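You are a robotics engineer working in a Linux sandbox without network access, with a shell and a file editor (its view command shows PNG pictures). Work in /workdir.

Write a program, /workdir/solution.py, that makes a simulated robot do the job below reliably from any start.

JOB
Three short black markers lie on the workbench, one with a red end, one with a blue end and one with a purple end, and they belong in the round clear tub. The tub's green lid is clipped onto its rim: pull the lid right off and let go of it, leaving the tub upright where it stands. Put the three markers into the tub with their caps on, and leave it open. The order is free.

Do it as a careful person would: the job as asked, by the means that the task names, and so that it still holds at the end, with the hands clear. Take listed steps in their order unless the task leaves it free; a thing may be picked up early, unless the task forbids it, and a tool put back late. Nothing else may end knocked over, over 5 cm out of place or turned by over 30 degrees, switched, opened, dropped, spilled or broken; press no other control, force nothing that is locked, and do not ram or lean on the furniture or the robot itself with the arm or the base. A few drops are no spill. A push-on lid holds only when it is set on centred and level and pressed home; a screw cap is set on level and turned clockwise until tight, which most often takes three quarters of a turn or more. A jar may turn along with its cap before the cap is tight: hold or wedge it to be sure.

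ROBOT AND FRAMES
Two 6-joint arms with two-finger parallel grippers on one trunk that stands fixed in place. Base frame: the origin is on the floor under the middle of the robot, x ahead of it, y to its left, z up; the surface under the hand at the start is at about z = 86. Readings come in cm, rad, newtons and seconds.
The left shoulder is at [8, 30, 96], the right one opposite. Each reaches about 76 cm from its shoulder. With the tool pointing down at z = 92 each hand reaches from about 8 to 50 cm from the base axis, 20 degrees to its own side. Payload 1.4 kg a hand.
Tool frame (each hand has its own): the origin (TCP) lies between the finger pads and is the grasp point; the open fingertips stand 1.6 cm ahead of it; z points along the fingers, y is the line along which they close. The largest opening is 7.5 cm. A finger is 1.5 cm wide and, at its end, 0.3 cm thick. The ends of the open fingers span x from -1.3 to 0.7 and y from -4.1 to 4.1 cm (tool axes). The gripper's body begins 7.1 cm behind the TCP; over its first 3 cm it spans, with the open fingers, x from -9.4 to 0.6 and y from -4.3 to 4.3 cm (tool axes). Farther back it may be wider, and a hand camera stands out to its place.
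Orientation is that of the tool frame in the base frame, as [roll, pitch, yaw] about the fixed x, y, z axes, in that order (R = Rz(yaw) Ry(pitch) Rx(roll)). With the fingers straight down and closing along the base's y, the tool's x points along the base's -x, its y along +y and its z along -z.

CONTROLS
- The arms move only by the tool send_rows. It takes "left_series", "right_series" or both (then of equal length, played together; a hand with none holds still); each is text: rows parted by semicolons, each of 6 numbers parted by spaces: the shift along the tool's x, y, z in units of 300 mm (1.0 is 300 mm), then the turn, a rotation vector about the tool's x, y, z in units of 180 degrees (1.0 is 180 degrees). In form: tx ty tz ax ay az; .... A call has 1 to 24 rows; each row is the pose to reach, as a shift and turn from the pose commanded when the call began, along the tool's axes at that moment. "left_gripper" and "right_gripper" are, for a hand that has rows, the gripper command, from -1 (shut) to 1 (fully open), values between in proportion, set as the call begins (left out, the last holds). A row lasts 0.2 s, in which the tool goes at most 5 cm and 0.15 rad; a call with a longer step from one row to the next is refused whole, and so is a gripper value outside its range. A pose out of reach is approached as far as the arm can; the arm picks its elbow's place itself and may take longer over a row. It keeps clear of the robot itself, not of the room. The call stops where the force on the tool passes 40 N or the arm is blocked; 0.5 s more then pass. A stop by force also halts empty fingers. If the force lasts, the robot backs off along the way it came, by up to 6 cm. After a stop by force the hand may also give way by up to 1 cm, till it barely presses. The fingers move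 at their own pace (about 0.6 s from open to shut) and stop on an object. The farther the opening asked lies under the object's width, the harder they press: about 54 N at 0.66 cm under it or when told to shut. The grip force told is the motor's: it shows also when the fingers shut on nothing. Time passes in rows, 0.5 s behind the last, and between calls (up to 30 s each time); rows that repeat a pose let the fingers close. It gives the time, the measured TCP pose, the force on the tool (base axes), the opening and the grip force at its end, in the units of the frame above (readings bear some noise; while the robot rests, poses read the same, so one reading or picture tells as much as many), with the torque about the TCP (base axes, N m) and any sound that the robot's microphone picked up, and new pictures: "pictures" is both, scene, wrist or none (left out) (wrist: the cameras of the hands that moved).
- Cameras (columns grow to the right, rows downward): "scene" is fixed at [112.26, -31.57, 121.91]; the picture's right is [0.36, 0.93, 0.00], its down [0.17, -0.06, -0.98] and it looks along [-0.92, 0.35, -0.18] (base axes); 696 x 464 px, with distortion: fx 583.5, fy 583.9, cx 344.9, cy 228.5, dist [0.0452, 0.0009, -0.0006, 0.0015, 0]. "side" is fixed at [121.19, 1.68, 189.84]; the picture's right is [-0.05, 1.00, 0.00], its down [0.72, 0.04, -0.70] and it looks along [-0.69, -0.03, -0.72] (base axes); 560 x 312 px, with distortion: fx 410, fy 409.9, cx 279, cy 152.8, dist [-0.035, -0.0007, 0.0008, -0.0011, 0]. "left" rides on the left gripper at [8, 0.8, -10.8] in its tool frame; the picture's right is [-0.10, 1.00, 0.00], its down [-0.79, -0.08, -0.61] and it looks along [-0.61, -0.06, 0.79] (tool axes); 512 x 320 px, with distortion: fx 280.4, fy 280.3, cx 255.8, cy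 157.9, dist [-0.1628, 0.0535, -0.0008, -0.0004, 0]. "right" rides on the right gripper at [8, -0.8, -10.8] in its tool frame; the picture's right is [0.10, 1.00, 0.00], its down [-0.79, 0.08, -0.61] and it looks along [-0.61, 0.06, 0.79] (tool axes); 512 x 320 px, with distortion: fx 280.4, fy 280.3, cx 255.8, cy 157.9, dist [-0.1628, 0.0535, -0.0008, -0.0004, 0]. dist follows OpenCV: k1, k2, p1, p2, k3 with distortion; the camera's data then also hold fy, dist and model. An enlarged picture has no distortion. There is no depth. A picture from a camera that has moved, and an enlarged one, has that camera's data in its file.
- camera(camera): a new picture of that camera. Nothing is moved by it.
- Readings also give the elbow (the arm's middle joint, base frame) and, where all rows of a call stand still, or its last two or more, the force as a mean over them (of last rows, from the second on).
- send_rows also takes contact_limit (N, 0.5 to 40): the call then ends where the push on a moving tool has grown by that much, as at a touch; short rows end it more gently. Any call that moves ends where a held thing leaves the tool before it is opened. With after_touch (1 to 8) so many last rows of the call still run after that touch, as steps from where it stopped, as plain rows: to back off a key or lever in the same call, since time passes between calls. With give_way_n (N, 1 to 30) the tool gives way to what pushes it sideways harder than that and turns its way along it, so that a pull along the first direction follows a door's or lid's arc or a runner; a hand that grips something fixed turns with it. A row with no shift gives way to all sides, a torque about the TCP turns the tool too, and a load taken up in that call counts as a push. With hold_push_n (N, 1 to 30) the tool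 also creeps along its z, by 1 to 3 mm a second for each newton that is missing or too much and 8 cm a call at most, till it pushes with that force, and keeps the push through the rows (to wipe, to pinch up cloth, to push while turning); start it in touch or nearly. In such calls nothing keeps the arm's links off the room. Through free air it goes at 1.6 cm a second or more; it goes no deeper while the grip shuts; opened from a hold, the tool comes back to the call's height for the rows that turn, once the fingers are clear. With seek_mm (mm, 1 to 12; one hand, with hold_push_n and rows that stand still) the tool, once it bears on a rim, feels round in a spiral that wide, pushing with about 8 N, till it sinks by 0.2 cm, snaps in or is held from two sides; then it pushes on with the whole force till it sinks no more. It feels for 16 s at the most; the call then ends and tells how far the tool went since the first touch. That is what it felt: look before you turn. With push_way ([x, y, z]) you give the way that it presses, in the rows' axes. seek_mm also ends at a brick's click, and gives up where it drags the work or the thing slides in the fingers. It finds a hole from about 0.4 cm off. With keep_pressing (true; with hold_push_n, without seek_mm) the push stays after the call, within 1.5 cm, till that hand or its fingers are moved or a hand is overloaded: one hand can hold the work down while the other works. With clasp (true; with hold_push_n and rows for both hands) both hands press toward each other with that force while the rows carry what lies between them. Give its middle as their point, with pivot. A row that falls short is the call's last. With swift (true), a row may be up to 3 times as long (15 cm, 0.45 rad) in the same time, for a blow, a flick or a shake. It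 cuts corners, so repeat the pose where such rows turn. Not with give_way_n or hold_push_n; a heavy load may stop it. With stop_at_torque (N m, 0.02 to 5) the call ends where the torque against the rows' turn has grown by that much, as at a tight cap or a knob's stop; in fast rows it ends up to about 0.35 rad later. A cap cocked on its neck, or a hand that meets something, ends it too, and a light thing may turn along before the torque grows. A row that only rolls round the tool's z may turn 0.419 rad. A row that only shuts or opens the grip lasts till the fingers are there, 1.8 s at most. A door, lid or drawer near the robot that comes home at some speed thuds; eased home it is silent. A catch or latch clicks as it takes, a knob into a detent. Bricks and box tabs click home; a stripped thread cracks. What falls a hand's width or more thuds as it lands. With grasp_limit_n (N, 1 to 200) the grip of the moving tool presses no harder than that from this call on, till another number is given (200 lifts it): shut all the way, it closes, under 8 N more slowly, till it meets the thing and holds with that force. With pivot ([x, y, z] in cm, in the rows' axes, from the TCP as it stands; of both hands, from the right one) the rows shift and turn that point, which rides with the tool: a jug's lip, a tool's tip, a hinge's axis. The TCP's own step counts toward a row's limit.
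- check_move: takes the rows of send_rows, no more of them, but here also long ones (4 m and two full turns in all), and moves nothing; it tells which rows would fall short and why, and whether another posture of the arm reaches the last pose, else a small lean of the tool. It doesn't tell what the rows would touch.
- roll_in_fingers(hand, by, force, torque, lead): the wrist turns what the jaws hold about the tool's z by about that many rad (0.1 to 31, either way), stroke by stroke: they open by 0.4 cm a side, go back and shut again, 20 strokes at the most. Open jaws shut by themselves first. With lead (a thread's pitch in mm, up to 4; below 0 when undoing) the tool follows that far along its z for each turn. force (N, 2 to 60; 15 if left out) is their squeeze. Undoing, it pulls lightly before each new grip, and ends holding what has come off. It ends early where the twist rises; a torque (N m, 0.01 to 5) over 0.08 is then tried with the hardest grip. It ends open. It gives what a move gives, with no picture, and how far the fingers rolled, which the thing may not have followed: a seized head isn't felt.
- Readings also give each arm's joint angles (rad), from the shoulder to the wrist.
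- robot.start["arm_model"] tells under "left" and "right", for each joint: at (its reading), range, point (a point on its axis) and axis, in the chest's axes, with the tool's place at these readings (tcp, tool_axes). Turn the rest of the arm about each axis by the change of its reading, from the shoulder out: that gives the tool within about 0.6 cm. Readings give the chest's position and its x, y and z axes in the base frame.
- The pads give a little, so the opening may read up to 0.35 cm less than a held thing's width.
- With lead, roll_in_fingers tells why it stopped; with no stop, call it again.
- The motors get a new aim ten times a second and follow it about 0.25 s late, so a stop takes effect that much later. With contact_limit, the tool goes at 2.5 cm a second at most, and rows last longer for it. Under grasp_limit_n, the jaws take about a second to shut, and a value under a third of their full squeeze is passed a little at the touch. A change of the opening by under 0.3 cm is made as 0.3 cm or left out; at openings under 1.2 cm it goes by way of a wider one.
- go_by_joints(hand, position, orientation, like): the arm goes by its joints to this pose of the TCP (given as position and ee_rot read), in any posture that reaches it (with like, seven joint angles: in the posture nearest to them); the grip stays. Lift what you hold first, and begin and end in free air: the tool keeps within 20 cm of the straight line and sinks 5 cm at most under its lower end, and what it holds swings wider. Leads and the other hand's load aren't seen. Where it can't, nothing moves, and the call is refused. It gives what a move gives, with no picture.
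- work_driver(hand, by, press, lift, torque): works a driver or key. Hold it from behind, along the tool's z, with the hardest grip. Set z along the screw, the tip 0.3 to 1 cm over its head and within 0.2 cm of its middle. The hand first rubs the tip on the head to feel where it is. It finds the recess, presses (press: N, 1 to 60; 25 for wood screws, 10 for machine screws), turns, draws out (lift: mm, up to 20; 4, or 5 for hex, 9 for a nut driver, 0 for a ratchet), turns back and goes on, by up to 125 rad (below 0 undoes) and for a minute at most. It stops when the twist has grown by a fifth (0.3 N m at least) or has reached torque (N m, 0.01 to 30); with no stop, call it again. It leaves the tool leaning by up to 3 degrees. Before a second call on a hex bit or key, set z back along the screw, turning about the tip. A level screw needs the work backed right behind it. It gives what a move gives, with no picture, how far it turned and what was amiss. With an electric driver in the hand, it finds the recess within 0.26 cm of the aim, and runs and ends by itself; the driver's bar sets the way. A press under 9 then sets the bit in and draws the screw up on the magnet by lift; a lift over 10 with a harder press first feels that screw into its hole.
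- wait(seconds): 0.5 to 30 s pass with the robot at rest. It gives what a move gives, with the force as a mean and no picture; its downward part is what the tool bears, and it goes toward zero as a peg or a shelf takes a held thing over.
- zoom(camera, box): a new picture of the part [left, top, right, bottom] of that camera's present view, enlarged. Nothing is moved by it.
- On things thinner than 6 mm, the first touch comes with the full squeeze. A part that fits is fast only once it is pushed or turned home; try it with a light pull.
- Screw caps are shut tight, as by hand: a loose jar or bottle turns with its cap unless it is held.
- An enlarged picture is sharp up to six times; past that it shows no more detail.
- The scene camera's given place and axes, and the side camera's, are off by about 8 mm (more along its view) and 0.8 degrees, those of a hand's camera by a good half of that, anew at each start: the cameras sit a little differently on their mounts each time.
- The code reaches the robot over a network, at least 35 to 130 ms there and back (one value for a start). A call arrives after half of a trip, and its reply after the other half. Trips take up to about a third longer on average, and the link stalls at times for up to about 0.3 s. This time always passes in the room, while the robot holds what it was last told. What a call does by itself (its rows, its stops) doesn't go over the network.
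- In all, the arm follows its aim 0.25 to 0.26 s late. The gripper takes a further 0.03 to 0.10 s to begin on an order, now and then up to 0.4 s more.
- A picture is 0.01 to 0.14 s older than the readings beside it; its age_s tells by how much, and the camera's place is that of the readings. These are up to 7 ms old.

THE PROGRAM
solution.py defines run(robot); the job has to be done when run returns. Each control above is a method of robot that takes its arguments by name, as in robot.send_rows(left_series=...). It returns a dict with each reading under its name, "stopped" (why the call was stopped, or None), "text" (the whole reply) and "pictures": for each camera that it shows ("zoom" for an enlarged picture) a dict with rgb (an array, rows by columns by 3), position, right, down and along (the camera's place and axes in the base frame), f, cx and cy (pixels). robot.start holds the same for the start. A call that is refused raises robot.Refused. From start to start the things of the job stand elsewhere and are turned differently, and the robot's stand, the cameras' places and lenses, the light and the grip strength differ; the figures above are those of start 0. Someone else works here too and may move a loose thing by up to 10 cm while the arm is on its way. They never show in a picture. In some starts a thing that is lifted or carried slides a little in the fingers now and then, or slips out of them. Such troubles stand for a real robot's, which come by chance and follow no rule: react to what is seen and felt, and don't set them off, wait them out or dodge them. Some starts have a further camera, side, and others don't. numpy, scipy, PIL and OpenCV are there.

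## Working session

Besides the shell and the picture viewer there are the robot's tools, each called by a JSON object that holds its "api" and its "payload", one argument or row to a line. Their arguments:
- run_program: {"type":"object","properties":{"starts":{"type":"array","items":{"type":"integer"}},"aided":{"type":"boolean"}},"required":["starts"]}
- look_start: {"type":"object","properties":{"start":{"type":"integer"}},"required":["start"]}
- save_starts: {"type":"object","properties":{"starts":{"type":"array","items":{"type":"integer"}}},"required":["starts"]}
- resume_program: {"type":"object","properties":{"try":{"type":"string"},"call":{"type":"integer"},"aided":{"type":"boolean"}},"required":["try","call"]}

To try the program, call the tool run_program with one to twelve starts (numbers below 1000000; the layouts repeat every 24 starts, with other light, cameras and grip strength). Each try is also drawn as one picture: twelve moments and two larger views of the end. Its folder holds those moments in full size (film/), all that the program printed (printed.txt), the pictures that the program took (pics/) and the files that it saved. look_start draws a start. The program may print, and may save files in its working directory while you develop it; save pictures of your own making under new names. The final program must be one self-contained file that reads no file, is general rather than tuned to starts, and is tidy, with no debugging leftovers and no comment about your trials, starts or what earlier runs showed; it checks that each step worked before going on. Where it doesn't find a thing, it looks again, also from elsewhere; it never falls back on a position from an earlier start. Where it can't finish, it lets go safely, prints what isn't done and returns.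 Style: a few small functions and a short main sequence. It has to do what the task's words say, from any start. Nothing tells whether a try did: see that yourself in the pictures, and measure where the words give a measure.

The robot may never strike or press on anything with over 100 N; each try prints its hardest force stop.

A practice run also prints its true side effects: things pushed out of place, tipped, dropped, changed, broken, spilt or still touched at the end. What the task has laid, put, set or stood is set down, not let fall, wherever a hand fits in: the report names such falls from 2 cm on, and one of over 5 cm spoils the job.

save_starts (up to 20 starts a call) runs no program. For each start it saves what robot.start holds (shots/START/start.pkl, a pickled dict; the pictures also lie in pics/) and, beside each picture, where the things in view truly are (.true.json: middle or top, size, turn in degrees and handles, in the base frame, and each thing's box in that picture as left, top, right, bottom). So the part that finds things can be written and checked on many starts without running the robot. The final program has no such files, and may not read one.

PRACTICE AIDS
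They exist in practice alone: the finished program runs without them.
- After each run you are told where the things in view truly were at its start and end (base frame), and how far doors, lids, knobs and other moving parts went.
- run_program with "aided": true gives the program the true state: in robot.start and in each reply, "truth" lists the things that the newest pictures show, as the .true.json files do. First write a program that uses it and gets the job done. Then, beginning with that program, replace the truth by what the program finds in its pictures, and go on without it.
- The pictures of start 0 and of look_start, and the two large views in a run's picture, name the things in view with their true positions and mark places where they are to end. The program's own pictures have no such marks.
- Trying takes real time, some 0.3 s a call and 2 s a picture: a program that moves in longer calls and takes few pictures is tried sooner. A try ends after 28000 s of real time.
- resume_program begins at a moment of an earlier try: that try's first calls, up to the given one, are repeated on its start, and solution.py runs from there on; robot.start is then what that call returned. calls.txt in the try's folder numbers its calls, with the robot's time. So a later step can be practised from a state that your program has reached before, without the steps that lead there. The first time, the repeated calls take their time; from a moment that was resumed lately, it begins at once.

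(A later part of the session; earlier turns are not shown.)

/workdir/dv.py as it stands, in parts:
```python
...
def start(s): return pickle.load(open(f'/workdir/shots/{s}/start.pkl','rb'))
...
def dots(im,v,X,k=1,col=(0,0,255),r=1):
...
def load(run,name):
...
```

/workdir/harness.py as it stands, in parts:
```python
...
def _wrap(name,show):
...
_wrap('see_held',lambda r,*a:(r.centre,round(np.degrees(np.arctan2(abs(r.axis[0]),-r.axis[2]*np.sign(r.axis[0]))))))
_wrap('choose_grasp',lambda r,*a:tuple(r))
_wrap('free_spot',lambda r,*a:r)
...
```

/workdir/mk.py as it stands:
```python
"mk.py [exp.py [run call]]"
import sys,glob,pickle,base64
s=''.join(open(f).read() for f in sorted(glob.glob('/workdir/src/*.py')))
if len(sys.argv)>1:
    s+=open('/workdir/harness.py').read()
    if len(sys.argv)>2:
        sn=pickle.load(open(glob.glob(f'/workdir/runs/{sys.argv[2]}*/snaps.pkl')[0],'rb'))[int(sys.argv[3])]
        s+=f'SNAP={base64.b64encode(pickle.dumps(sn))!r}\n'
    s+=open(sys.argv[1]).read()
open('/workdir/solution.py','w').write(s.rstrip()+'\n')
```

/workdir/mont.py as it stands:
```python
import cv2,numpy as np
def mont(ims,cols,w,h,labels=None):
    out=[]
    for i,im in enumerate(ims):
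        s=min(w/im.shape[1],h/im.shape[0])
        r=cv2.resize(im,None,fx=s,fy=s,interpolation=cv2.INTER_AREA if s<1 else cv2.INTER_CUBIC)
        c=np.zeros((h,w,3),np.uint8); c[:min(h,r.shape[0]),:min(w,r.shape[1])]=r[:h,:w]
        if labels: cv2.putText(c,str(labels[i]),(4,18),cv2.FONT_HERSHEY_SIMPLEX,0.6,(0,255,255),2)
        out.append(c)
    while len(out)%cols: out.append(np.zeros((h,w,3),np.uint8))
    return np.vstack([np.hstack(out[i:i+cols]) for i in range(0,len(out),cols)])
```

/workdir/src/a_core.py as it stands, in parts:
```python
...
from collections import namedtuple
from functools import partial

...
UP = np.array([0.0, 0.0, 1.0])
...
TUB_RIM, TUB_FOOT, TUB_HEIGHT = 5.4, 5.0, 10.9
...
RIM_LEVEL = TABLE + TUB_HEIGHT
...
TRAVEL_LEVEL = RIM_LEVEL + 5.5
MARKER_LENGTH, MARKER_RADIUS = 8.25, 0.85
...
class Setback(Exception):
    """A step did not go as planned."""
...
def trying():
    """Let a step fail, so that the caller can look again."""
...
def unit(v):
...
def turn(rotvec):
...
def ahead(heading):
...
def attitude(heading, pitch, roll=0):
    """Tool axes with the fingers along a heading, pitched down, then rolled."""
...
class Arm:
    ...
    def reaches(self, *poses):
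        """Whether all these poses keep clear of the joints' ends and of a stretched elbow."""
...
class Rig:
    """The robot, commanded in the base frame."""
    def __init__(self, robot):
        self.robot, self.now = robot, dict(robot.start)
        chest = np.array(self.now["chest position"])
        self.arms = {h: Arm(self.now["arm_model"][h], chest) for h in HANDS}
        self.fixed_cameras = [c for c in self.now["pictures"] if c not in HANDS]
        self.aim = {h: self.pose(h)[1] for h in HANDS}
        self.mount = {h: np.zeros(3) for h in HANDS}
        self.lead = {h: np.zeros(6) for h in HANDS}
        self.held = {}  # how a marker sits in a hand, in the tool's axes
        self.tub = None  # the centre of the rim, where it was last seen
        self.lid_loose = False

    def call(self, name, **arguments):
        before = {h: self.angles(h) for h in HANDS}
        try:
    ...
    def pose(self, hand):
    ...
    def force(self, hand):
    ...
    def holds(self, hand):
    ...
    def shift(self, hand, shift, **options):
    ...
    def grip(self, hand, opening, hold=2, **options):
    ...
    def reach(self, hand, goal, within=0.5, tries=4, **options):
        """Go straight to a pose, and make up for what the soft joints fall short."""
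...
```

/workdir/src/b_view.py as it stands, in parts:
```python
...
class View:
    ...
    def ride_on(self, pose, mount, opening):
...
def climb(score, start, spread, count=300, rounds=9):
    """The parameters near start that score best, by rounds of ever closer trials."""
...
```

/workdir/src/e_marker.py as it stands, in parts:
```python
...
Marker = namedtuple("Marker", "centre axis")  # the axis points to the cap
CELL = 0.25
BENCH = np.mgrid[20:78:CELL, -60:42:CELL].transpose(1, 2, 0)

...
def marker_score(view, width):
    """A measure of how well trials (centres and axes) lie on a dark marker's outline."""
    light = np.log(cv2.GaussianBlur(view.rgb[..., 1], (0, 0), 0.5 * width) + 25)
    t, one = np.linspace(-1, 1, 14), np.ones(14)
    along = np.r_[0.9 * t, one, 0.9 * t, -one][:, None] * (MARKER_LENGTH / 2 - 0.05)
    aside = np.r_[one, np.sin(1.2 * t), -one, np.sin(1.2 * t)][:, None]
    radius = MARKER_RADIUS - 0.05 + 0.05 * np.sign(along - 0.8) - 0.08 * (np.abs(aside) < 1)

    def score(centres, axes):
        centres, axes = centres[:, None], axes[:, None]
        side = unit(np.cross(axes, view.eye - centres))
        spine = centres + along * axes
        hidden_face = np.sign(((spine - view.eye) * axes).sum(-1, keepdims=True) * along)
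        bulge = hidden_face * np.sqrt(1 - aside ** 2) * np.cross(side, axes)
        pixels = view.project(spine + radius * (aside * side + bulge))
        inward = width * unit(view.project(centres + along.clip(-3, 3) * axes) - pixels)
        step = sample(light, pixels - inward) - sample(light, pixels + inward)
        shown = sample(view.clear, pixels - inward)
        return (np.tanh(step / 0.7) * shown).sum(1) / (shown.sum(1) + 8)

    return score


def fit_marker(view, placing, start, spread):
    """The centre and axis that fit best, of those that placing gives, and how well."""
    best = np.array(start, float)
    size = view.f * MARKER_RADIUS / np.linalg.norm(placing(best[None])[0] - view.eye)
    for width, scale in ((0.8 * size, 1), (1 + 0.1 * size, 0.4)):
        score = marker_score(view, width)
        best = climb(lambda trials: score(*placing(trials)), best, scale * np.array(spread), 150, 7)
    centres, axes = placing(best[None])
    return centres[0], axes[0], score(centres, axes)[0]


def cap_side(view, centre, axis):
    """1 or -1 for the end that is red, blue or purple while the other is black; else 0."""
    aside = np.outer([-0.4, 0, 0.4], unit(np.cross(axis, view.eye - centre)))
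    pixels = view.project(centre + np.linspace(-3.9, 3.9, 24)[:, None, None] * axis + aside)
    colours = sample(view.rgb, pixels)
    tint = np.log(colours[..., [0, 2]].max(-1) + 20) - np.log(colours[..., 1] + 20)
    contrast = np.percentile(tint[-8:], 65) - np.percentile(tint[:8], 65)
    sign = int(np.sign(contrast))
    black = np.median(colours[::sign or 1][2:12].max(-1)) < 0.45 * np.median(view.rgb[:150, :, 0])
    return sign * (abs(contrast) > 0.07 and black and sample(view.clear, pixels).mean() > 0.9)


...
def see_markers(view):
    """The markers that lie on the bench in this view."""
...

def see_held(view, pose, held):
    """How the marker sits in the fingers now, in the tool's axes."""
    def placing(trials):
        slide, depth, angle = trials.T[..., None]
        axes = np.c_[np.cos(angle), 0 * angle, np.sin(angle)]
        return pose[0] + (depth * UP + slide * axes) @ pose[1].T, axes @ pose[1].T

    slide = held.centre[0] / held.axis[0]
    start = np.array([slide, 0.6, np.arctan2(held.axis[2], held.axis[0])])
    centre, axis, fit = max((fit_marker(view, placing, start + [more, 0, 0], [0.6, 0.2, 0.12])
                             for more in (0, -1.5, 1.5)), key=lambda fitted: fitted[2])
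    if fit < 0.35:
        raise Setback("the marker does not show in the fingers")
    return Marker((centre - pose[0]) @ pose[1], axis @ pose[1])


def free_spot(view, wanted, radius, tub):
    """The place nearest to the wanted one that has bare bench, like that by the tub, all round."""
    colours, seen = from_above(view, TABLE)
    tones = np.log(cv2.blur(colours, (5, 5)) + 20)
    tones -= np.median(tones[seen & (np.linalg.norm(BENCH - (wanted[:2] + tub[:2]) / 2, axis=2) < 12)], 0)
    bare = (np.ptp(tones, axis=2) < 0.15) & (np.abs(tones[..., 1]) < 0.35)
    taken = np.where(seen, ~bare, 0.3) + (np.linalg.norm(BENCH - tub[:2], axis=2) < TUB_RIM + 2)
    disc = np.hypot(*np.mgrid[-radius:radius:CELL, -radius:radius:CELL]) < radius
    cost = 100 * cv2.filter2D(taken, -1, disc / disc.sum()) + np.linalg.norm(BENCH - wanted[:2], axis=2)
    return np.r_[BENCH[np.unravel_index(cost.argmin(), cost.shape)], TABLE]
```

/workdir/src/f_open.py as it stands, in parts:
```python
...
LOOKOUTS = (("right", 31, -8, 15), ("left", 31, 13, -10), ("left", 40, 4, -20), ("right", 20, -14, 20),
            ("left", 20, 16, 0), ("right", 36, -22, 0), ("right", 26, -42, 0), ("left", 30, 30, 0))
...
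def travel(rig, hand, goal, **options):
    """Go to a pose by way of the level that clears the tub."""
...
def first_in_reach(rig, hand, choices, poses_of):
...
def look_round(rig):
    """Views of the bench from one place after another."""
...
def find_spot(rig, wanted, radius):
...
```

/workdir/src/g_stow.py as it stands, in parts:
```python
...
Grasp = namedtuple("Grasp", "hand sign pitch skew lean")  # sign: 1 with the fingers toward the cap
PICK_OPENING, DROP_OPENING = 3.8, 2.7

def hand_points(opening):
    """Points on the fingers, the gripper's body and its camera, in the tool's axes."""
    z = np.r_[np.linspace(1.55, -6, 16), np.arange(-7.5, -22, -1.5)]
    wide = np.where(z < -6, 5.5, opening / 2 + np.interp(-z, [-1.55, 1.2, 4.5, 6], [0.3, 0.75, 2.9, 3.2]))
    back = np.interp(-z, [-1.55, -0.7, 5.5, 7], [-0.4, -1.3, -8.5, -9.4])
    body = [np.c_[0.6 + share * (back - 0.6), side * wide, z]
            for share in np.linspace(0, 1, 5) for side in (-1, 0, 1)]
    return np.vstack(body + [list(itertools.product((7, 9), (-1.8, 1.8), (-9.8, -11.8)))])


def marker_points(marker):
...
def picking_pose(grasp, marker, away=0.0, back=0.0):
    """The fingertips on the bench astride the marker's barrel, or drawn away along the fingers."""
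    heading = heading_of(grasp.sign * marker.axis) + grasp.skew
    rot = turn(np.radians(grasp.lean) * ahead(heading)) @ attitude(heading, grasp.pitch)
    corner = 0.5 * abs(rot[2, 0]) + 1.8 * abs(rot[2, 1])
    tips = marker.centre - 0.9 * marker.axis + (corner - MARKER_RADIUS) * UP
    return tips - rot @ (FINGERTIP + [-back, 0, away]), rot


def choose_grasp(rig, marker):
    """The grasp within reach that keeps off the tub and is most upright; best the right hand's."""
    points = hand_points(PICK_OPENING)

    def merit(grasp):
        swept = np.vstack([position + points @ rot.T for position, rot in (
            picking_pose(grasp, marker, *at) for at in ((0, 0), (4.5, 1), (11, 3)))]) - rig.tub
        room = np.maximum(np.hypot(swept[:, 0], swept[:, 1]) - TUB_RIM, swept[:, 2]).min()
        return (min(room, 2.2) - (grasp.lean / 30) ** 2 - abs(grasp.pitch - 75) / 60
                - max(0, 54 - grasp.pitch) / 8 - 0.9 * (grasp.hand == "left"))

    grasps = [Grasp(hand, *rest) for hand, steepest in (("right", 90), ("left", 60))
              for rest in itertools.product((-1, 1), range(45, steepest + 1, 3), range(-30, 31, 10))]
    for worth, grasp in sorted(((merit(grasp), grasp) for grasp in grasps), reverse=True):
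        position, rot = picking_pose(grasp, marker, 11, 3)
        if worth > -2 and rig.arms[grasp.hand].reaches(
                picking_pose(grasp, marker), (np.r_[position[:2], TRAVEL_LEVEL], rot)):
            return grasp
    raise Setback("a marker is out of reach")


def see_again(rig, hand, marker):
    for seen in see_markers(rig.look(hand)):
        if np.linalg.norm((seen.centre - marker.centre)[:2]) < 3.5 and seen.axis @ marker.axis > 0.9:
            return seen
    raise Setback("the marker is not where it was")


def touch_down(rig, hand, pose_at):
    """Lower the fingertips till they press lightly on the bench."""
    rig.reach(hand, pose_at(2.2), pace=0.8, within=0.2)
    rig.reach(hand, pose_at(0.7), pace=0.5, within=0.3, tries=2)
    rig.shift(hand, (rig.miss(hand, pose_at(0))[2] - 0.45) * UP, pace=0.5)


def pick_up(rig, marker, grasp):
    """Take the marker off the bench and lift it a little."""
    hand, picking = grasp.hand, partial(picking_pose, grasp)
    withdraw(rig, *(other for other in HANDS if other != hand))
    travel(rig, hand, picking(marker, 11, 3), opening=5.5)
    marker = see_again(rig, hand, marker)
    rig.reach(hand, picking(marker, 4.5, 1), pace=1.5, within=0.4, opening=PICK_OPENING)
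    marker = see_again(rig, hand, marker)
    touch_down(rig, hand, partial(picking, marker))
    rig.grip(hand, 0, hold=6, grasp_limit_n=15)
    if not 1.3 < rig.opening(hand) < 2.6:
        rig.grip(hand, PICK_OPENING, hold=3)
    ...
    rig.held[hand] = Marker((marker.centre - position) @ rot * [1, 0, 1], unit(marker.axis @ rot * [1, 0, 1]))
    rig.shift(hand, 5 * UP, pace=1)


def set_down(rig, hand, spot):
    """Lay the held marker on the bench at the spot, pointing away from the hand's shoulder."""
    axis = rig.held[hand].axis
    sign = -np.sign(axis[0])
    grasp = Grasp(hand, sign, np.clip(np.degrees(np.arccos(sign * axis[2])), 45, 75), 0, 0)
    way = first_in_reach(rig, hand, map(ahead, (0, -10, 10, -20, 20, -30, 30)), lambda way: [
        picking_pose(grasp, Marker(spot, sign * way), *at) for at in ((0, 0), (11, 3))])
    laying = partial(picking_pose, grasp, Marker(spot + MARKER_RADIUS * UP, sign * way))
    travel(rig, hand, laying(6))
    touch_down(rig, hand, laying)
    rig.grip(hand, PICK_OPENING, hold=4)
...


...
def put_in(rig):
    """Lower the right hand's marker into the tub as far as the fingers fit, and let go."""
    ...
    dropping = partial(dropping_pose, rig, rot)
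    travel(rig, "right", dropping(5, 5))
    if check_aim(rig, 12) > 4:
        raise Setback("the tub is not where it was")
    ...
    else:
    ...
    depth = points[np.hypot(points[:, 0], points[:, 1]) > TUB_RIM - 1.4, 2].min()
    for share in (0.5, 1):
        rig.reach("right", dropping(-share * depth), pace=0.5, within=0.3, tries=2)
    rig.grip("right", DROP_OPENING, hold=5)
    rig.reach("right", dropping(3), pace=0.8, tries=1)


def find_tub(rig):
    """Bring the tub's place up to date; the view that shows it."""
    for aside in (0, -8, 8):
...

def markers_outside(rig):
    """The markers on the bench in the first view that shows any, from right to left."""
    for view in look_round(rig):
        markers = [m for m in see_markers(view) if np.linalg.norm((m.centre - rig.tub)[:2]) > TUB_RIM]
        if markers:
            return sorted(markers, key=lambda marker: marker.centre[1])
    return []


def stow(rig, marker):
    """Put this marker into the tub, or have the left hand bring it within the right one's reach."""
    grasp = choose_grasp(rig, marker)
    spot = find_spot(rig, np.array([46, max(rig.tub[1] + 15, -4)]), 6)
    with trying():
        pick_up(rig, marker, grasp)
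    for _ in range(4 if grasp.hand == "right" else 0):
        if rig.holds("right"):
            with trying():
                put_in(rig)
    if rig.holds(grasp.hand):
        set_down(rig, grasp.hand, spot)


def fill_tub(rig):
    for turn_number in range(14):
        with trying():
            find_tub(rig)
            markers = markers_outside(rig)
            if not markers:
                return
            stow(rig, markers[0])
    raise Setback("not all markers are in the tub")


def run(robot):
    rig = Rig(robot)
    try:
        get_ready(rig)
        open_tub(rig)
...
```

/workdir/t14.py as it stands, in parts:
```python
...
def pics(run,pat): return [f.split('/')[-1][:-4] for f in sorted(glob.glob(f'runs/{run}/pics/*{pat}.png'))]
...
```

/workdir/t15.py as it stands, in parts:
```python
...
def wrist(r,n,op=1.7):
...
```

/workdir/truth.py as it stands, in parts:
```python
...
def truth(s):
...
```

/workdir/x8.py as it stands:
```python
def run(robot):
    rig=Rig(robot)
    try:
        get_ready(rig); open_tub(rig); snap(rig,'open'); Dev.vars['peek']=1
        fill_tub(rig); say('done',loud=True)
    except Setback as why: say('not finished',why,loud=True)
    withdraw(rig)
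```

{"api": "resume_program", "payload": {
  "try": "024_start10",
  "call": 78,
  "aided": true
}}

```text
start 10: the program ran to its end; ended at 294 s after 115 calls; force stops 0; side effects: none; picture: runs/031_start10/film.png
truly, at the start (base frame, cm): parts tub middle [44.2, -10.6, 91.5], turned 87.0 degrees; mini marker middle [42.3, 0.0, 86.9], turned -90.0 degrees; mini marker middle [48.3, 6.0, 86.9], turned -90.0 degrees; mini marker middle [42.3, 13.0, 86.9], turned -90.0 degrees; marker cap middle [39.3, 13.0, 86.9], turned -90.0 degrees; thick printed peg middle [60.5, -29.5, 87.5], turned -90.0 degrees; parts tub lid middle [44.2, -10.6, 96.7], turned 87.0 degrees; printed peg middle [62.0, -24.5, 87.5], turned -90.0 degrees; printed hook middle [63.1, -36.6, 86.4], turned -140.0 degrees; marker cap middle [45.3, 6.0, 86.9], turned -90.0 degrees; model kit runner middle [66.0, 21.0, 86.3], turned -84.0 degrees; index card middle [63.0, -11.5, 86.1], turned -94.0 degrees; marker cap middle [39.3, 0.0, 86.9], turned -90.0 degrees; printed hook middle [70.1, -27.9, 86.4], turned -65.0 degrees; printed test cube middle [71.0, -38.5, 87.0], turned -75.0 degrees; slotted bracket middle [68.2, 49.5, 88.2], slid to 0.0 (shut -0.5, open 0.5)
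truly, at the end (base frame, cm): parts tub middle [47.2, -9.8, 91.5], turned 84.0 degrees; mini marker middle [42.3, 0.0, 86.9], turned -90.0 degrees; mini marker middle [48.2, 6.4, 86.8], turned -91.0 degrees; mini marker middle [42.3, 13.0, 86.9], turned -90.0 degrees; marker cap middle [39.3, 0.0, 86.9], turned -90.0 degrees; marker cap middle [45.3, 6.4, 86.8], turned -91.0 degrees; marker cap middle [39.3, 13.0, 86.9], turned -90.0 degrees; parts tub lid middle [44.6, -31.1, 86.5], turned 44.0 degrees; index card middle [63.5, 3.5, 86.1], turned -87.0 degrees; index card middle [63.0, -11.5, 86.1], turned -94.0 degrees; thick printed peg middle [60.5, -29.5, 87.5], turned -90.0 degrees; printed peg middle [62.0, -24.5, 87.5], turned -90.0 degrees; printed hook middle [63.1, -36.6, 86.4], turned -140.0 degrees; model wheel middle [64.7, 18.3, 86.3], turned -84.0 degrees; model kit runner middle [66.0, 21.0, 86.3], turned -84.0 degrees; index card middle [74.0, 3.0, 86.1], turned -97.0 degrees
truly, parts that move: slotted bracket slides from -5 (shut) to 5 (open) mm: 0 at the start, 0 to 0 on the way, 0 at the end; small socket screw turns from 0 (shut) to 200 (open) degrees: 0 at the start, 0 to 0 on the way, 0 at the end; big socket screw turns from 0 (shut) to 200 (open) degrees: 0 at the start, 0 to 0 on the way, 0 at the end
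right (40, -3) 2.26/4 2.11/5 1.89/6 1.72/7 1.62/8 0.47/8 0.45/8 0.42/12 0.40/13 0.38/16 | [0.1 0.5 0.3] [-2. -2. 14.]
right (52, 12) 1.82/0 1.44/1 1.08/2 1.06/2 1.03/4 1.01/6 0.98/6 0.96/6 0.92/7 0.85/6 | [-1.  -0.8  0.9] [1. 2. 7.]
right (38, 20) 2.17/1 1.85/-0 1.63/1 1.45/0 1.07/3 1.04/3 1.02/8 1.00/8 0.97/11 0.85/13 | [-1.2 -0.6  0.8] [ -8. -10.  10.]
left (38, 20) 1.70/1 1.19/2 0.76/2 0.38/2 -0.13/2 -0.21/6 -0.24/10 -0.26/14 -0.29/17 | [-1.1  0.7 -0.4] [-7.  2. 15.]
left (54, -2) 1.77/3 1.22/2 0.74/2 0.20/2 -0.17/1 -0.21/4 -0.25/8 -0.27/8 -0.29/10 -0.38/10 | [-0.7  0.8 -0.4] [-5.  3. 11.]
left (40, -3) 1.75/2 1.33/2 0.89/2 0.38/2 -0.01/2 -0.04/6 -0.05/9 -0.08/10 -0.11/13 -0.13/15 | [-0.8  1.1 -0.2] [-4.  3. 15.]
```

```bash
cd /workdir && python - <<'E'
s=open('src/e_marker.py').read()
i=s.index('def fit_marker'); j=s.index('def cap_side')
s=s[:i]+'''def fit_marker(view, placing, start, spread, doubt=0.0):
    """The centre and axis that fit best, of those that placing gives, and how well."""
    best = np.array(start, float)
    size = view.f * MARKER_RADIUS / np.linalg.norm(placing(best[None])[0] - view.eye)
    for width, scale in ((0.8 * size, 1), (1 + 0.1 * size, 0.4)):
        score = marker_score(view, width)
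        best = climb(lambda trials: score(*placing(trials)) - (doubt * (trials - start) ** 2).sum(1),
                     best, scale * np.array(spread), 150, 7)
    centres, axes = placing(best[None])
    return centres[0], axes[0], score(centres, axes)[0]


'''+s[j:]
i=s.index('def see_held'); j=s.index('def free_spot')
s=s[:i]+'''def see_held(view, pose, held):
    """How the marker sits in the fingers now, in the tool's axes."""
    def placing(trials):
        slide, depth, angle = trials.T[..., None]
        axes = np.c_[np.cos(angle), 0 * angle, np.sin(angle)]
        return pose[0] + (depth * UP + slide * axes) @ pose[1].T, axes @ pose[1].T

    slide, angle = held.centre[0] / held.axis[0], np.arctan2(held.axis[2], held.axis[0])
    fits = [fit_marker(view, placing, [slide + more, GRIP_DEPTH, angle], [0.6, 0.2, 0.12], [0, 0.3, 0.3])
            for more in (0, -1.5, 1.5)]
    centre, axis, fit = max(fits, key=lambda fitted: fitted[2])
    if fit < 0.35:
        raise Setback("the marker does not show in the fingers")
    return Marker((centre - pose[0]) @ pose[1], axis @ pose[1])


'''+s[j:]
s=s.replace("CELL = 0.25\n","GRIP_DEPTH = 1.05  # how far ahead of the TCP the fingertips take a marker off the bench\nCELL = 0.25\n")
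open('src/e_marker.py','w').write(s)
E
cat > t21.py <<'E'
from t17 import *
ims=[]; mount=pickle.load(open('runs/024_start10/snaps.pkl','rb'))[78]['rig']['mount']['right']; print(mount)
for r,k,p in (('029_start10','234',54),('029_start10','236',54),('029_start10','269',75),('029_start10','271',75),('030_start10','128',54),('030_start10','168',57),('030_start10','201',54),('029_start10',pics('029_start10','right')[-10][:3],60)):
    v=wrist(r,k+'_right',1.6); pose=v.tool; v=load(r,k+'_right'); v.ride_on(pose,mount,1.6)
    a=np.array([np.sin(np.radians(p)),0,-np.cos(np.radians(p))]); h=Marker(.6*a+UP,a)
    try: m=see_held(v,pose,h)
    except Setback as e: print(e); continue
    W=Marker(pose[0]+pose[1]@m.centre,pose[1]@m.axis)
    print(k,p,m.centre,round(np.degrees(np.arctan2(m.axis[0],-m.axis[2]))),marker_score(v,3)(W.centre[None],W.axis[None]))
    im=bgr(v,3); dots(im,v,marker_points(W),3,(0,255,0),2); ims.append(im[100:680,520:1020])
cv2.imwrite('v/a.png',mont(ims,8,190,220))
E
python t21.py
```

```text
[0.16 0.61 0.11]
234 54 [-2.52  0.    3.08] 52 [0.51]
236 54 [-2.53  0.    3.1 ] 52 [0.54]
269 75 [ 0.19 -0.    1.06] 77 [0.62]
271 75 [0.24 0.   1.05] 77 [0.7]
128 54 [-0.21 -0.    1.19] 57 [0.65]
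168 57 [-0.04  0.    1.21] 35 [0.49]
201 54 [0.9  0.   0.31] 52 [0.4]
the marker does not show in the fingers
```

View /workdir/v/a.png

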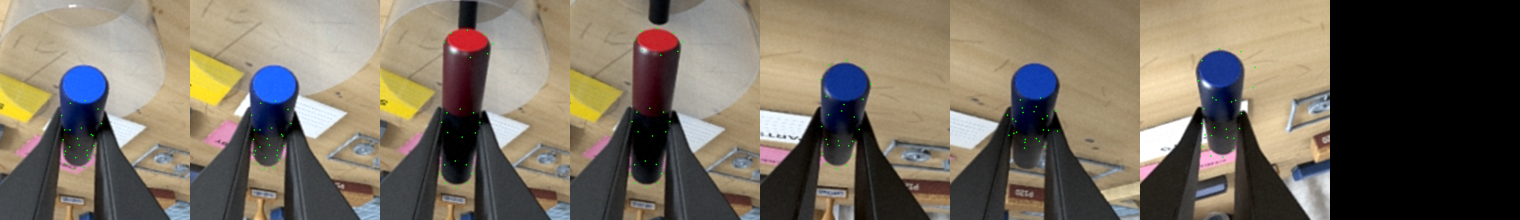

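```bash
cd /workdir && python - <<'E'
s=open('src/e_marker.py').read()
s=s.replace("cv2.GaussianBlur(view.rgb[..., 1], (0, 0), 0.5 * width)","cv2.GaussianBlur(view.rgb[..., :2].min(2), (0, 0), 0.5 * width)")
s=s.replace('''        slide, depth, angle = trials.T[..., None]
        axes = np.c_[np.cos(angle), 0 * angle, np.sin(angle)]
''','''        slide, depth, angle, askew = trials.T[..., None]
        axes = unit(np.c_[np.cos(angle), askew, np.sin(angle)])
''')
s=s.replace('''    fits = [fit_marker(view, placing, [slide + more, GRIP_DEPTH, angle], [0.6, 0.2, 0.12], [0, 0.3, 0.3])
            for more in (0, -1.5, 1.5)]
''','''    fits = [fit_marker(view, placing, [slide + more, GRIP_DEPTH, angle, 0], [0.6, 0.2, 0.12, 0.06],
                       doubt=[0, 0.3, 0.3, 0.3]) for more in (0, -1.5, 1.5)]
''')
open('src/e_marker.py','w').write(s)
E
sed -i "s/(0,255,0),2)/(0,255,0),4)/; s/pics('029_start10','right')\[-10\]\[:3\]/pics('029_start10','right')[-7][:3]/" t21.py; python t21.py
```

```text
[0.16 0.61 0.11]
234 54 [-0.36  0.    1.34] 57 [0.64]
236 54 [ 0.06 -0.    1.16] 52 [0.52]
269 75 [ 0.19 -0.    1.05] 77 [0.63]
271 75 [ 0.25 -0.    1.04] 78 [0.71]
128 54 [ 0.29 -0.    0.95] 50 [0.52]
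168 57 [-0.46 -0.    1.38] 60 [0.62]
201 54 [ 0.49 -0.03  0.98] 54 [0.65]
304 60 [ 0.17 -0.    1.04] 63 [0.65]
```

View /workdir/v/a.png

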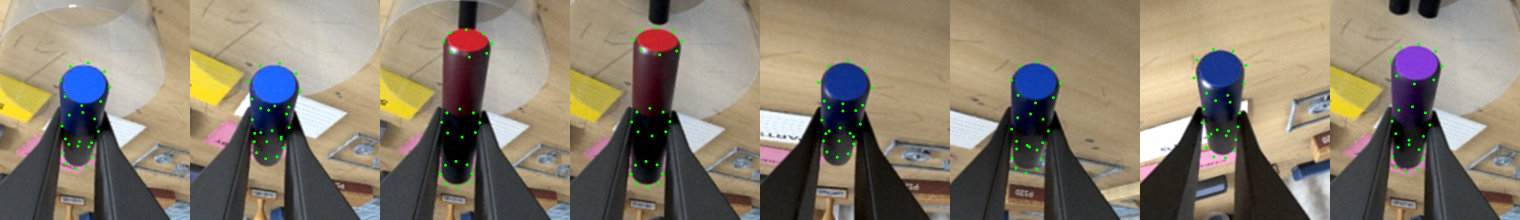

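```bash
cd /workdir && python - <<'E'
s=open('src/e_marker.py').read()
s=s.replace("best, scale * np.array(spread), 150, 7)","best, scale * np.array(spread), 150, 9)")
open('src/e_marker.py','w').write(s)
s=open('src/a_core.py').read()
s=s.replace("        self.lid_loose = False\n\n","        self.lid_loose = False\n        self.stowed = 0\n\n")
open('src/a_core.py','w').write(s)
s=open('src/g_stow.py').read()
s=s.replace("0.9 * marker.axis + (corner","1.3 * marker.axis + (corner")
i=s.index('def choose_grasp'); j=s.index('def see_again')
s=s[:i]+'''def merit(rig, marker, grasp):
    """Good grasps keep off the tub, are steep, square and upright, and are the right hand's."""
    swept = np.vstack([position + hand_points(PICK_OPENING) @ rot.T for position, rot in (
        picking_pose(grasp, marker, *at) for at in ((0, 0), (4.5, 1), (11, 3)))]) - rig.tub
    room = np.maximum(np.hypot(swept[:, 0], swept[:, 1]) - TUB_RIM, swept[:, 2]).min()
    return (min(0, room - 1.7) - (grasp.skew / 50) ** 2 - (grasp.lean / 15) ** 2
            - abs(grasp.pitch - 72) / 50 - max(0, 54 - grasp.pitch) / 12 - (grasp.hand == "left"))


def choose_grasp(rig, markers):
    """The marker that can be taken best, and how."""
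    choices = [(marker, Grasp(hand, *rest)) for marker in markers
               for hand, steepest in (("right", 88), ("left", 64))
               for rest in itertools.product((-1, 1), range(steepest, 44, -4), range(-30, 31, 10), (-10, 0, 10))]
    choices = [choice for choice in choices if picking_pose(choice[1], choice[0])[1][0, 2] > -0.2]
    merits = np.array([merit(rig, *choice) for choice in choices])
    for index in np.argsort(-merits)[:np.sum(merits > -3.5)]:
        marker, grasp = choices[index]
        position, rot = picking_pose(grasp, marker, 11, 3)
        if rig.arms[grasp.hand].reaches(picking_pose(grasp, marker), (np.r_[position[:2], TRAVEL_LEVEL], rot)):
            return marker, grasp
    raise Setback("a marker is out of reach")


'''+s[j:]
i=s.index('def touch_down'); j=s.index('def pick_up')
s=s[:i]+'''def touch_down(rig, hand, pose_at):
    """Lower the fingertips in small steps till the bench stops them."""
    rig.reach(hand, pose_at(2.2), pace=0.8, within=0.2)
    rig.reach(hand, pose_at(0.7), pace=0.5, tries=1)
    for _ in range(6):
        miss = rig.miss(hand, pose_at(0))
        rig.shift(hand, np.r_[0.5 * miss[:2], -0.5], pace=0.5)
        if rig.miss(hand, pose_at(0))[2] - miss[2] < 0.15 and rig.force(hand)[2] > 3:
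            return


'''+s[j:]
s=s.replace('''    rig.shift(hand, 5 * UP, pace=1)

''','''    rig.shift(hand, 5 * UP, pace=1)


def raise_marker(rig):
    """Lift the right hand straight up to the level that clears the tub."""
    position, rot = rig.pose("right")
    above = np.r_[position[:2], max(position[2], TRAVEL_LEVEL)]
    rot = first_in_reach(rig, "right", (rot @ turn([0, -nod, 0]) for nod in np.arange(0, 0.7, 0.07)),
                         lambda rot: [(above, rot)])
    rig.reach("right", (above, rot), pace=1.5, tries=1)

''')
s=s.replace('''    travel(rig, hand, laying(6))
''','''    way_there = np.linspace(rig.pose(hand)[0], laying(5)[0], 20) - rig.tub
    if np.hypot(way_there[:, 0], way_there[:, 1]).min() < TUB_RIM + 3 or hand == "right":
        travel(rig, hand, laying(5))
    rig.reach(hand, laying(5), pace=1.5, tries=2)
''')
s=s.replace('''    travel(rig, "right", dropping(5, 5))
''','''    raise_marker(rig)
    travel(rig, "right", dropping(5, 5))
''')
s=s.replace('''    for share in (0.5, 1):
        rig.reach("right", dropping(-share * depth), pace=0.5, within=0.3, tries=2)
    rig.grip("right", DROP_OPENING, hold=5)
    rig.reach("right", dropping(3), pace=0.8, tries=1)
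''','''    try:
        for share in (0.5, 1):
            rig.reach("right", dropping(-share * depth), pace=0.5, within=0.3, tries=2)
        rig.grip("right", DROP_OPENING, hold=5)
    finally:
        rig.stowed += not rig.holds("right")
        rig.reach("right", dropping(4), pace=0.8, tries=1)
''')
i=s.index('def markers_outside')
s=s[:i]+'''def markers_outside(rig):
    """The markers on the bench in the first view that shows any."""
    for view in itertools.islice(look_round(rig), 2 if rig.stowed >= 3 else None):
        markers = [m for m in see_markers(view) if np.linalg.norm((m.centre - rig.tub)[:2]) > TUB_RIM]
        if markers:
            return markers
    return []


def stow(rig, marker, grasp):
    """Put this marker into the tub, or have the left hand bring it within the right one's reach."""
    spot = find_spot(rig, np.array([46, max(rig.tub[1] + 15, -4)]), 6)
    with trying():
        pick_up(rig, marker, grasp)
    for _ in range(4 if grasp.hand == "right" else 0):
        if rig.holds("right"):
            with trying():
                put_in(rig)
    if rig.holds(grasp.hand):
        set_down(rig, grasp.hand, spot)


def fill_tub(rig):
    """Stow markers till none shows on the bench any more."""
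    for _ in range(14):
        with trying():
            find_tub(rig)
            markers = markers_outside(rig)
            if not markers:
                break
            stow(rig, *choose_grasp(rig, markers))
    else:
        raise Setback("not all markers are in the tub")
    if rig.stowed < 3:
        raise Setback(f"only {rig.stowed} of the three markers went in; the rest were not found")


'''+s[s.index('def run(robot)'):]
s=s.replace('def hand_points','@cache\ndef hand_points')
open('src/g_stow.py','w').write(s)
s=open('src/a_core.py').read().replace('import partial','import cache, partial'); open('src/a_core.py','w').write(s)
h=open('harness.py').read().replace("_wrap('choose_grasp',lambda r,*a:tuple(r))","_wrap('choose_grasp',lambda r,*a:(r[0].centre,tuple(r[1])))"); open('harness.py','w').write(h)
E
cat > t19.py <<'E'
from dv import *
class R: pass
for s in range(24):
    r=R(); r.start=start(s); rig=Rig(r); T=truth(s)
    rig.tub=tub=np.r_[[t for t in T if t['name']=='parts tub'][0]['centre'][:2],RIM_LEVEL]
    M=sorted({tuple(np.round(t['centre'],0)) for t in T if t['name']=='mini marker'},key=lambda c:c[1]); o=''
    t0=time.time()
    for c in M:
        m=Marker(np.array([c[0],c[1],86.85]),-ahead(0))
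        m,g=choose_grasp(rig,[m])
        p,Rr=picking_pose(g,m); sw=p+hand_points(PICK_OPENING)@Rr.T-tub; room=np.maximum(np.hypot(sw[:,0],sw[:,1])-TUB_RIM,sw[:,2]).min()
        o+=f" {g.hand[0]}{g.pitch}/{g.skew}/{g.lean}"+(f"r{room:.1f}" if room<2 else '')
    print(s,o,f'{time.time()-t0:.0f}s',end=' |' if s%2==0 else '\n')
print([first_in_reach(rig,h,range(74,30,-4),lambda p:[(np.array([x,y,105.]),attitude(hd,p))]) for h,x,y,hd in LOOKOUTS])
E
python t19.py
```

```text
0  r68/10/0r1.2 r52/10/0 r52/20/0 2s |1  r72/10/0 r60/10/0 r56/20/0 1s
2  r72/10/0 r60/10/0 r56/20/0 1s |3  r56/10/-10 l60/-10/0 l64/0/0 5s
4  r68/10/0 r52/10/0 r52/20/0 2s |5  r64/20/0r1.4 l60/-10/0 l64/0/0 5s
6  r56/20/-10r1.3 r60/10/0 r56/20/0 1s |7  r72/10/0 r60/10/0 r56/10/0 1s
8  r68/10/0 r52/10/0 r52/20/0 2s |9  r60/10/0 r48/20/0 l64/0/0 5s
10  r56/0/-10r1.8 r60/10/0 r56/20/0 1s |11  r60/10/0 l60/-10/0 l64/0/0 5s
12  r72/10/0 r60/10/0 r56/10/0 1s |13  r64/0/0 r52/10/0 r52/10/0 2s
14  r60/10/0 r48/20/0 l64/0/0 5s |15  r52/0/0r0.9 l48/0/0 l64/0/0 6s
16  r56/0/-10r1.6 r52/20/0 r52/10/0 2s |17  r68/10/0 r52/10/0 r52/20/0 2s
18  r60/10/0 l60/-10/0 l64/0/0 5s |19  r68/10/0r1.8 r56/20/0 r56/20/10 3s
20  r56/-10/0r1.7 r52/20/0 r52/10/0 2s |21  r56/20/0 l64/0/0 l64/0/0 5s
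22  r68/10/0 r52/10/0 r52/20/0 2s |23  r72/10/0 r60/10/0 r56/20/0 1s
[74, 74, 66, 74, 66, 74, 74, 74]
```

```bash
cd /workdir && python mk.py x8.py
```

```text
(no output)
```

{"api": "run_program", "payload": {
  "starts": [3,15,9,6],
  "aided": true
}}

```text
start 3: the program ran to its end; ended at 814 s after 377 calls; force stops 0; side effects: none; picture: runs/032_start3/film.png
truly, at the start (base frame, cm): parts tub middle [59.6, -9.5, 91.5], turned -7.0 degrees; mini marker middle [52.3, 0.0, 86.9], turned -90.0 degrees; mini marker middle [58.3, 6.0, 86.9], turned -90.0 degrees; mini marker middle [52.3, 13.0, 86.9], turned -90.0 degrees; marker cap middle [49.3, 13.0, 86.9], turned -90.0 degrees; marker cap middle [55.3, 6.0, 86.9], turned -90.0 degrees; parts tub lid middle [59.6, -9.5, 96.7], turned -7.0 degrees; thick printed peg middle [70.5, -29.5, 87.5], turned -90.0 degrees; marker cap middle [49.3, 0.0, 86.9], turned -90.0 degrees; printed peg middle [72.0, -24.5, 87.5], turned -90.0 degrees; printed hook middle [73.1, -36.6, 86.4], turned -140.0 degrees; model kit runner middle [76.0, 21.0, 86.3], turned -84.0 degrees; model wheel middle [74.7, 18.3, 86.3], turned -84.0 degrees; model gear middle [77.5, 24.2, 86.3], turned -84.0 degrees; index card middle [73.0, -11.5, 86.1], turned -94.0 degrees; printed roller middle [77.8, 41.4, 89.5], turned -90.0 degrees
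truly, at the end (base frame, cm): parts tub middle [60.0, -9.3, 91.5], turned -9.0 degrees; mini marker middle [59.8, -8.9, 87.2], turned -48.0 degrees; mini marker middle [49.1, 1.9, 86.8], turned -94.0 degrees; mini marker middle [49.2, 7.7, 86.8], turned -92.0 degrees; parts tub lid middle [50.7, -37.9, 86.5], turned -31.0 degrees; marker cap middle [46.2, 7.8, 86.8], turned -92.0 degrees; marker cap middle [46.2, 2.1, 86.8], turned -94.0 degrees; marker cap middle [57.6, -10.9, 87.2], turned -48.0 degrees; thick printed peg middle [70.5, -29.5, 87.5], turned -90.0 degrees; printed peg middle [72.0, -24.5, 87.5], turned -90.0 degrees
truly, parts that move: bent steel tab turns from -20 (shut) to 70 (open) degrees: 40 at the start, 40 to 40 on the way, 40 at the end
80: setback: the marker is not where it was
98: setback: the marker is not where it was
114: setback: the marker is not where it was
132: setback: the marker is not where it was
147: setback: the marker is not where it was
165: setback: the marker is not where it was
259: setback: the marker is not where it was
279: setback: the marker is not where it was
299: setback: the marker is not where it was
319: setback: the marker is not where it was
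339: setback: the marker is not where it was
375: not finished not all markers are in the tub

start 15: the program ran to its end; ended at 632 s after 330 calls; force stops 0; side effects: marker red on the floor; marker red/cap on the floor; marker blue on the floor; marker blue/cap on the floor; marker red was dropped, not set down; picture: runs/032_start15/film.png
truly, at the start (base frame, cm): parts tub middle [52.7, -11.8, 91.5], turned -88.0 degrees; mini marker middle [57.3, 0.0, 86.9], turned -90.0 degrees; mini marker middle [63.3, 6.0, 86.9], turned -90.0 degrees; mini marker middle [57.3, 13.0, 86.9], turned -90.0 degrees; marker cap middle [54.3, 13.0, 86.9], turned -90.0 degrees; parts tub lid middle [52.7, -11.8, 96.7], turned -88.0 degrees; marker cap middle [60.3, 6.0, 86.9], turned -90.0 degrees; marker cap middle [54.3, 0.0, 86.9], turned -90.0 degrees; thick printed peg middle [75.5, -29.5, 87.5], turned -90.0 degrees; printed peg middle [77.0, -24.5, 87.5], turned -90.0 degrees; printed hook middle [78.1, -36.6, 86.4], turned -140.0 degrees; model wheel middle [79.7, 18.3, 86.3], turned -84.0 degrees; model kit runner middle [81.0, 21.0, 86.3], turned -84.0 degrees; index card middle [78.0, -11.5, 86.1], turned -94.0 degrees
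truly, at the end (base frame, cm): parts tub middle [53.4, -10.9, 91.5], turned -86.0 degrees; mini marker middle [43.2, -5.0, 0.9], turned -70.0 degrees; mini marker middle [64.9, 4.1, 0.8], turned -149.0 degrees; mini marker middle [54.4, -11.8, 87.2], turned 119.0 degrees; parts tub lid middle [53.3, -43.8, 86.5], turned -112.0 degrees; marker cap middle [51.8, -13.3, 87.2], turned 119.0 degrees
truly, parts that move: bench scale tare button slides from 0 (shut) to 2 (open) mm: -0 at the start, -0 to -0 on the way, -0 at the end; bent steel tab turns from -20 (shut) to 70 (open) degrees: 40 at the start, 40 to 40 on the way, 40 at the end
79: setback: stopped in row 8 (right hand): the held thing left the tool
133: setback: the marker is not where it was
151: setback: the marker is not where it was
171: setback: the marker is not where it was
191: setback: the marker is not where it was
330: not finished only 1 of the three markers went in; the rest were not found

start 9: the program ran to its end; ended at 365 s after 213 calls; force stops 0; side effects: none; picture: runs/032_start9/film.png
truly, at the start (base frame, cm): parts tub middle [48.7, -8.3, 91.5], turned 53.0 degrees; mini marker middle [47.3, 5.0, 86.9], turned -90.0 degrees; mini marker middle [53.3, 11.0, 86.9], turned -90.0 degrees; mini marker middle [47.3, 18.0, 86.9], turned -90.0 degrees; marker cap middle [44.3, 18.0, 86.9], turned -90.0 degrees; marker cap middle [50.3, 11.0, 86.9], turned -90.0 degrees; parts tub lid middle [48.7, -8.3, 96.7], turned 53.0 degrees; marker cap middle [44.3, 5.0, 86.9], turned -90.0 degrees; thick printed peg middle [65.5, -24.5, 87.5], turned -90.0 degrees; printed peg middle [67.0, -19.5, 87.5], turned -90.0 degrees; model wheel middle [69.7, 23.3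, 86.3], turned -84.0 degrees; model kit runner middle [71.0, 26.0, 86.3], turned -84.0 degrees; model gear middle [72.5, 29.2, 86.3], turned -84.0 degrees; bent steel tab middle [72.2, 42.0, 88.7], turned to 40.0 degrees (shut -20.0, open 70.0); index card middle [68.5, 8.5, 86.1], turned -87.0 degrees; printed hook middle [75.1, -22.9, 86.4], turned -65.0 degrees
truly, at the end (base frame, cm): parts tub middle [49.0, -7.3, 91.5], turned 52.0 degrees; mini marker middle [49.5, -6.8, 87.3], turned -67.0 degrees; mini marker middle [49.8, -8.5, 87.2], turned 113.0 degrees; mini marker middle [49.3, -7.8, 88.7], turned -68.0 degrees; parts tub lid middle [49.2, -34.7, 86.5], turned 19.0 degrees; marker cap middle [46.6, -8.9, 88.7], turned -68.0 degrees; marker cap middle [47.1, -9.7, 87.2], turned 113.0 degrees; marker cap middle [46.7, -7.9, 87.3], turned -67.0 degrees; thick printed peg middle [65.5, -24.5, 87.5], turned -90.0 degrees; printed hook middle [68.1, -31.6, 86.4], turned -140.0 degrees; printed peg middle [67.0, -19.5, 87.5], turned -90.0 degrees; model wheel middle [69.7, 23.3, 86.3], turned -84.0 degrees; model kit runner middle [71.0, 26.0, 86.3], turned -84.0 degrees; model gear middle [72.5, 29.2, 86.3], turned -84.0 degrees; bent steel tab middle [72.2, 42.0, 88.7], turned to 40.0 degrees (shut -20.0, open 70.0)
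truly, parts that move: bent steel tab turns from -20 (shut) to 70 (open) degrees: 40 at the start, 40 to 40 on the way, 40 at the end
212: done

start 6: the program ran to its end; ended at 309 s after 177 calls; force stops 0; side effects: none; picture: runs/032_start6/film.png
truly, at the start (base frame, cm): parts tub middle [47.8, -9.0, 91.5], turned 95.0 degrees; mini marker middle [42.3, 0.0, 86.9], turned -90.0 degrees; mini marker middle [48.3, 6.0, 86.9], turned -90.0 degrees; mini marker middle [42.3, 13.0, 86.9], turned -90.0 degrees; marker cap middle [39.3, 13.0, 86.9], turned -90.0 degrees; thick printed peg middle [60.5, -29.5, 87.5], turned -90.0 degrees; printed peg middle [62.0, -24.5, 87.5], turned -90.0 degrees; parts tub lid middle [47.8, -9.0, 96.7], turned 95.0 degrees; printed hook middle [63.1, -36.6, 86.4], turned -140.0 degrees; marker cap middle [45.3, 6.0, 86.9], turned -90.0 degrees; model gear middle [67.5, 24.2, 86.3], turned -84.0 degrees; model kit runner middle [66.0, 21.0, 86.3], turned -84.0 degrees; model wheel middle [64.7, 18.3, 86.3], turned -84.0 degrees; index card middle [63.0, -11.5, 86.1], turned -94.0 degrees; marker cap middle [39.3, 0.0, 86.9], turned -90.0 degrees; printed hook middle [70.1, -27.9, 86.4], turned -65.0 degrees
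truly, at the end (base frame, cm): parts tub middle [47.9, -7.9, 91.5], turned 95.0 degrees; mini marker middle [48.0, -7.8, 88.3], turned 75.0 degrees; mini marker middle [48.9, -8.8, 87.3], turned -57.0 degrees; mini marker middle [47.6, -6.5, 87.2], turned -68.0 degrees; parts tub lid middle [43.1, -27.5, 86.5], turned 66.0 degrees; marker cap middle [46.5, -10.5, 87.3], turned -57.0 degrees; marker cap middle [45.4, -9.1, 87.9], turned 75.0 degrees; marker cap middle [44.9, -7.6, 87.2], turned -68.0 degrees; thick printed peg middle [60.5, -29.5, 87.5], turned -90.0 degrees; printed peg middle [62.0, -24.5, 87.5], turned -90.0 degrees; printed hook middle [63.1, -36.6, 86.4], turned -140.0 degrees; bent steel tab middle [67.2, 37.0, 88.7], turned to 40.0 degrees (shut -20.0, open 70.0); printed roller middle [67.8, 41.4, 89.5], turned -90.0 degrees; model kit runner middle [66.0, 21.0, 86.3], turned -84.0 degrees; model gear middle [67.5, 24.2, 86.3], turned -84.0 degrees; model wheel middle [64.7, 18.3, 86.3], turned -84.0 degrees
truly, parts that move: small socket screw turns from 0 (shut) to 200 (open) degrees: 0 at the start, 0 to 0 on the way, 0 at the end; slotted bracket slides from -5 (shut) to 5 (open) mm: 0 at the start, 0 to 0 on the way, 0 at the end; bent steel tab turns from -20 (shut) to 70 (open) degrees: 40 at the start, 40 to 40 on the way, 40 at the end; bench scale tare button slides from 0 (shut) to 2 (open) mm: -0 at the start, -0 to -0 on the way, -0 at the end; big socket screw turns from 0 (shut) to 200 (open) degrees: 0 at the start, 0 to 0 on the way, 0 at the end
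176: done
```

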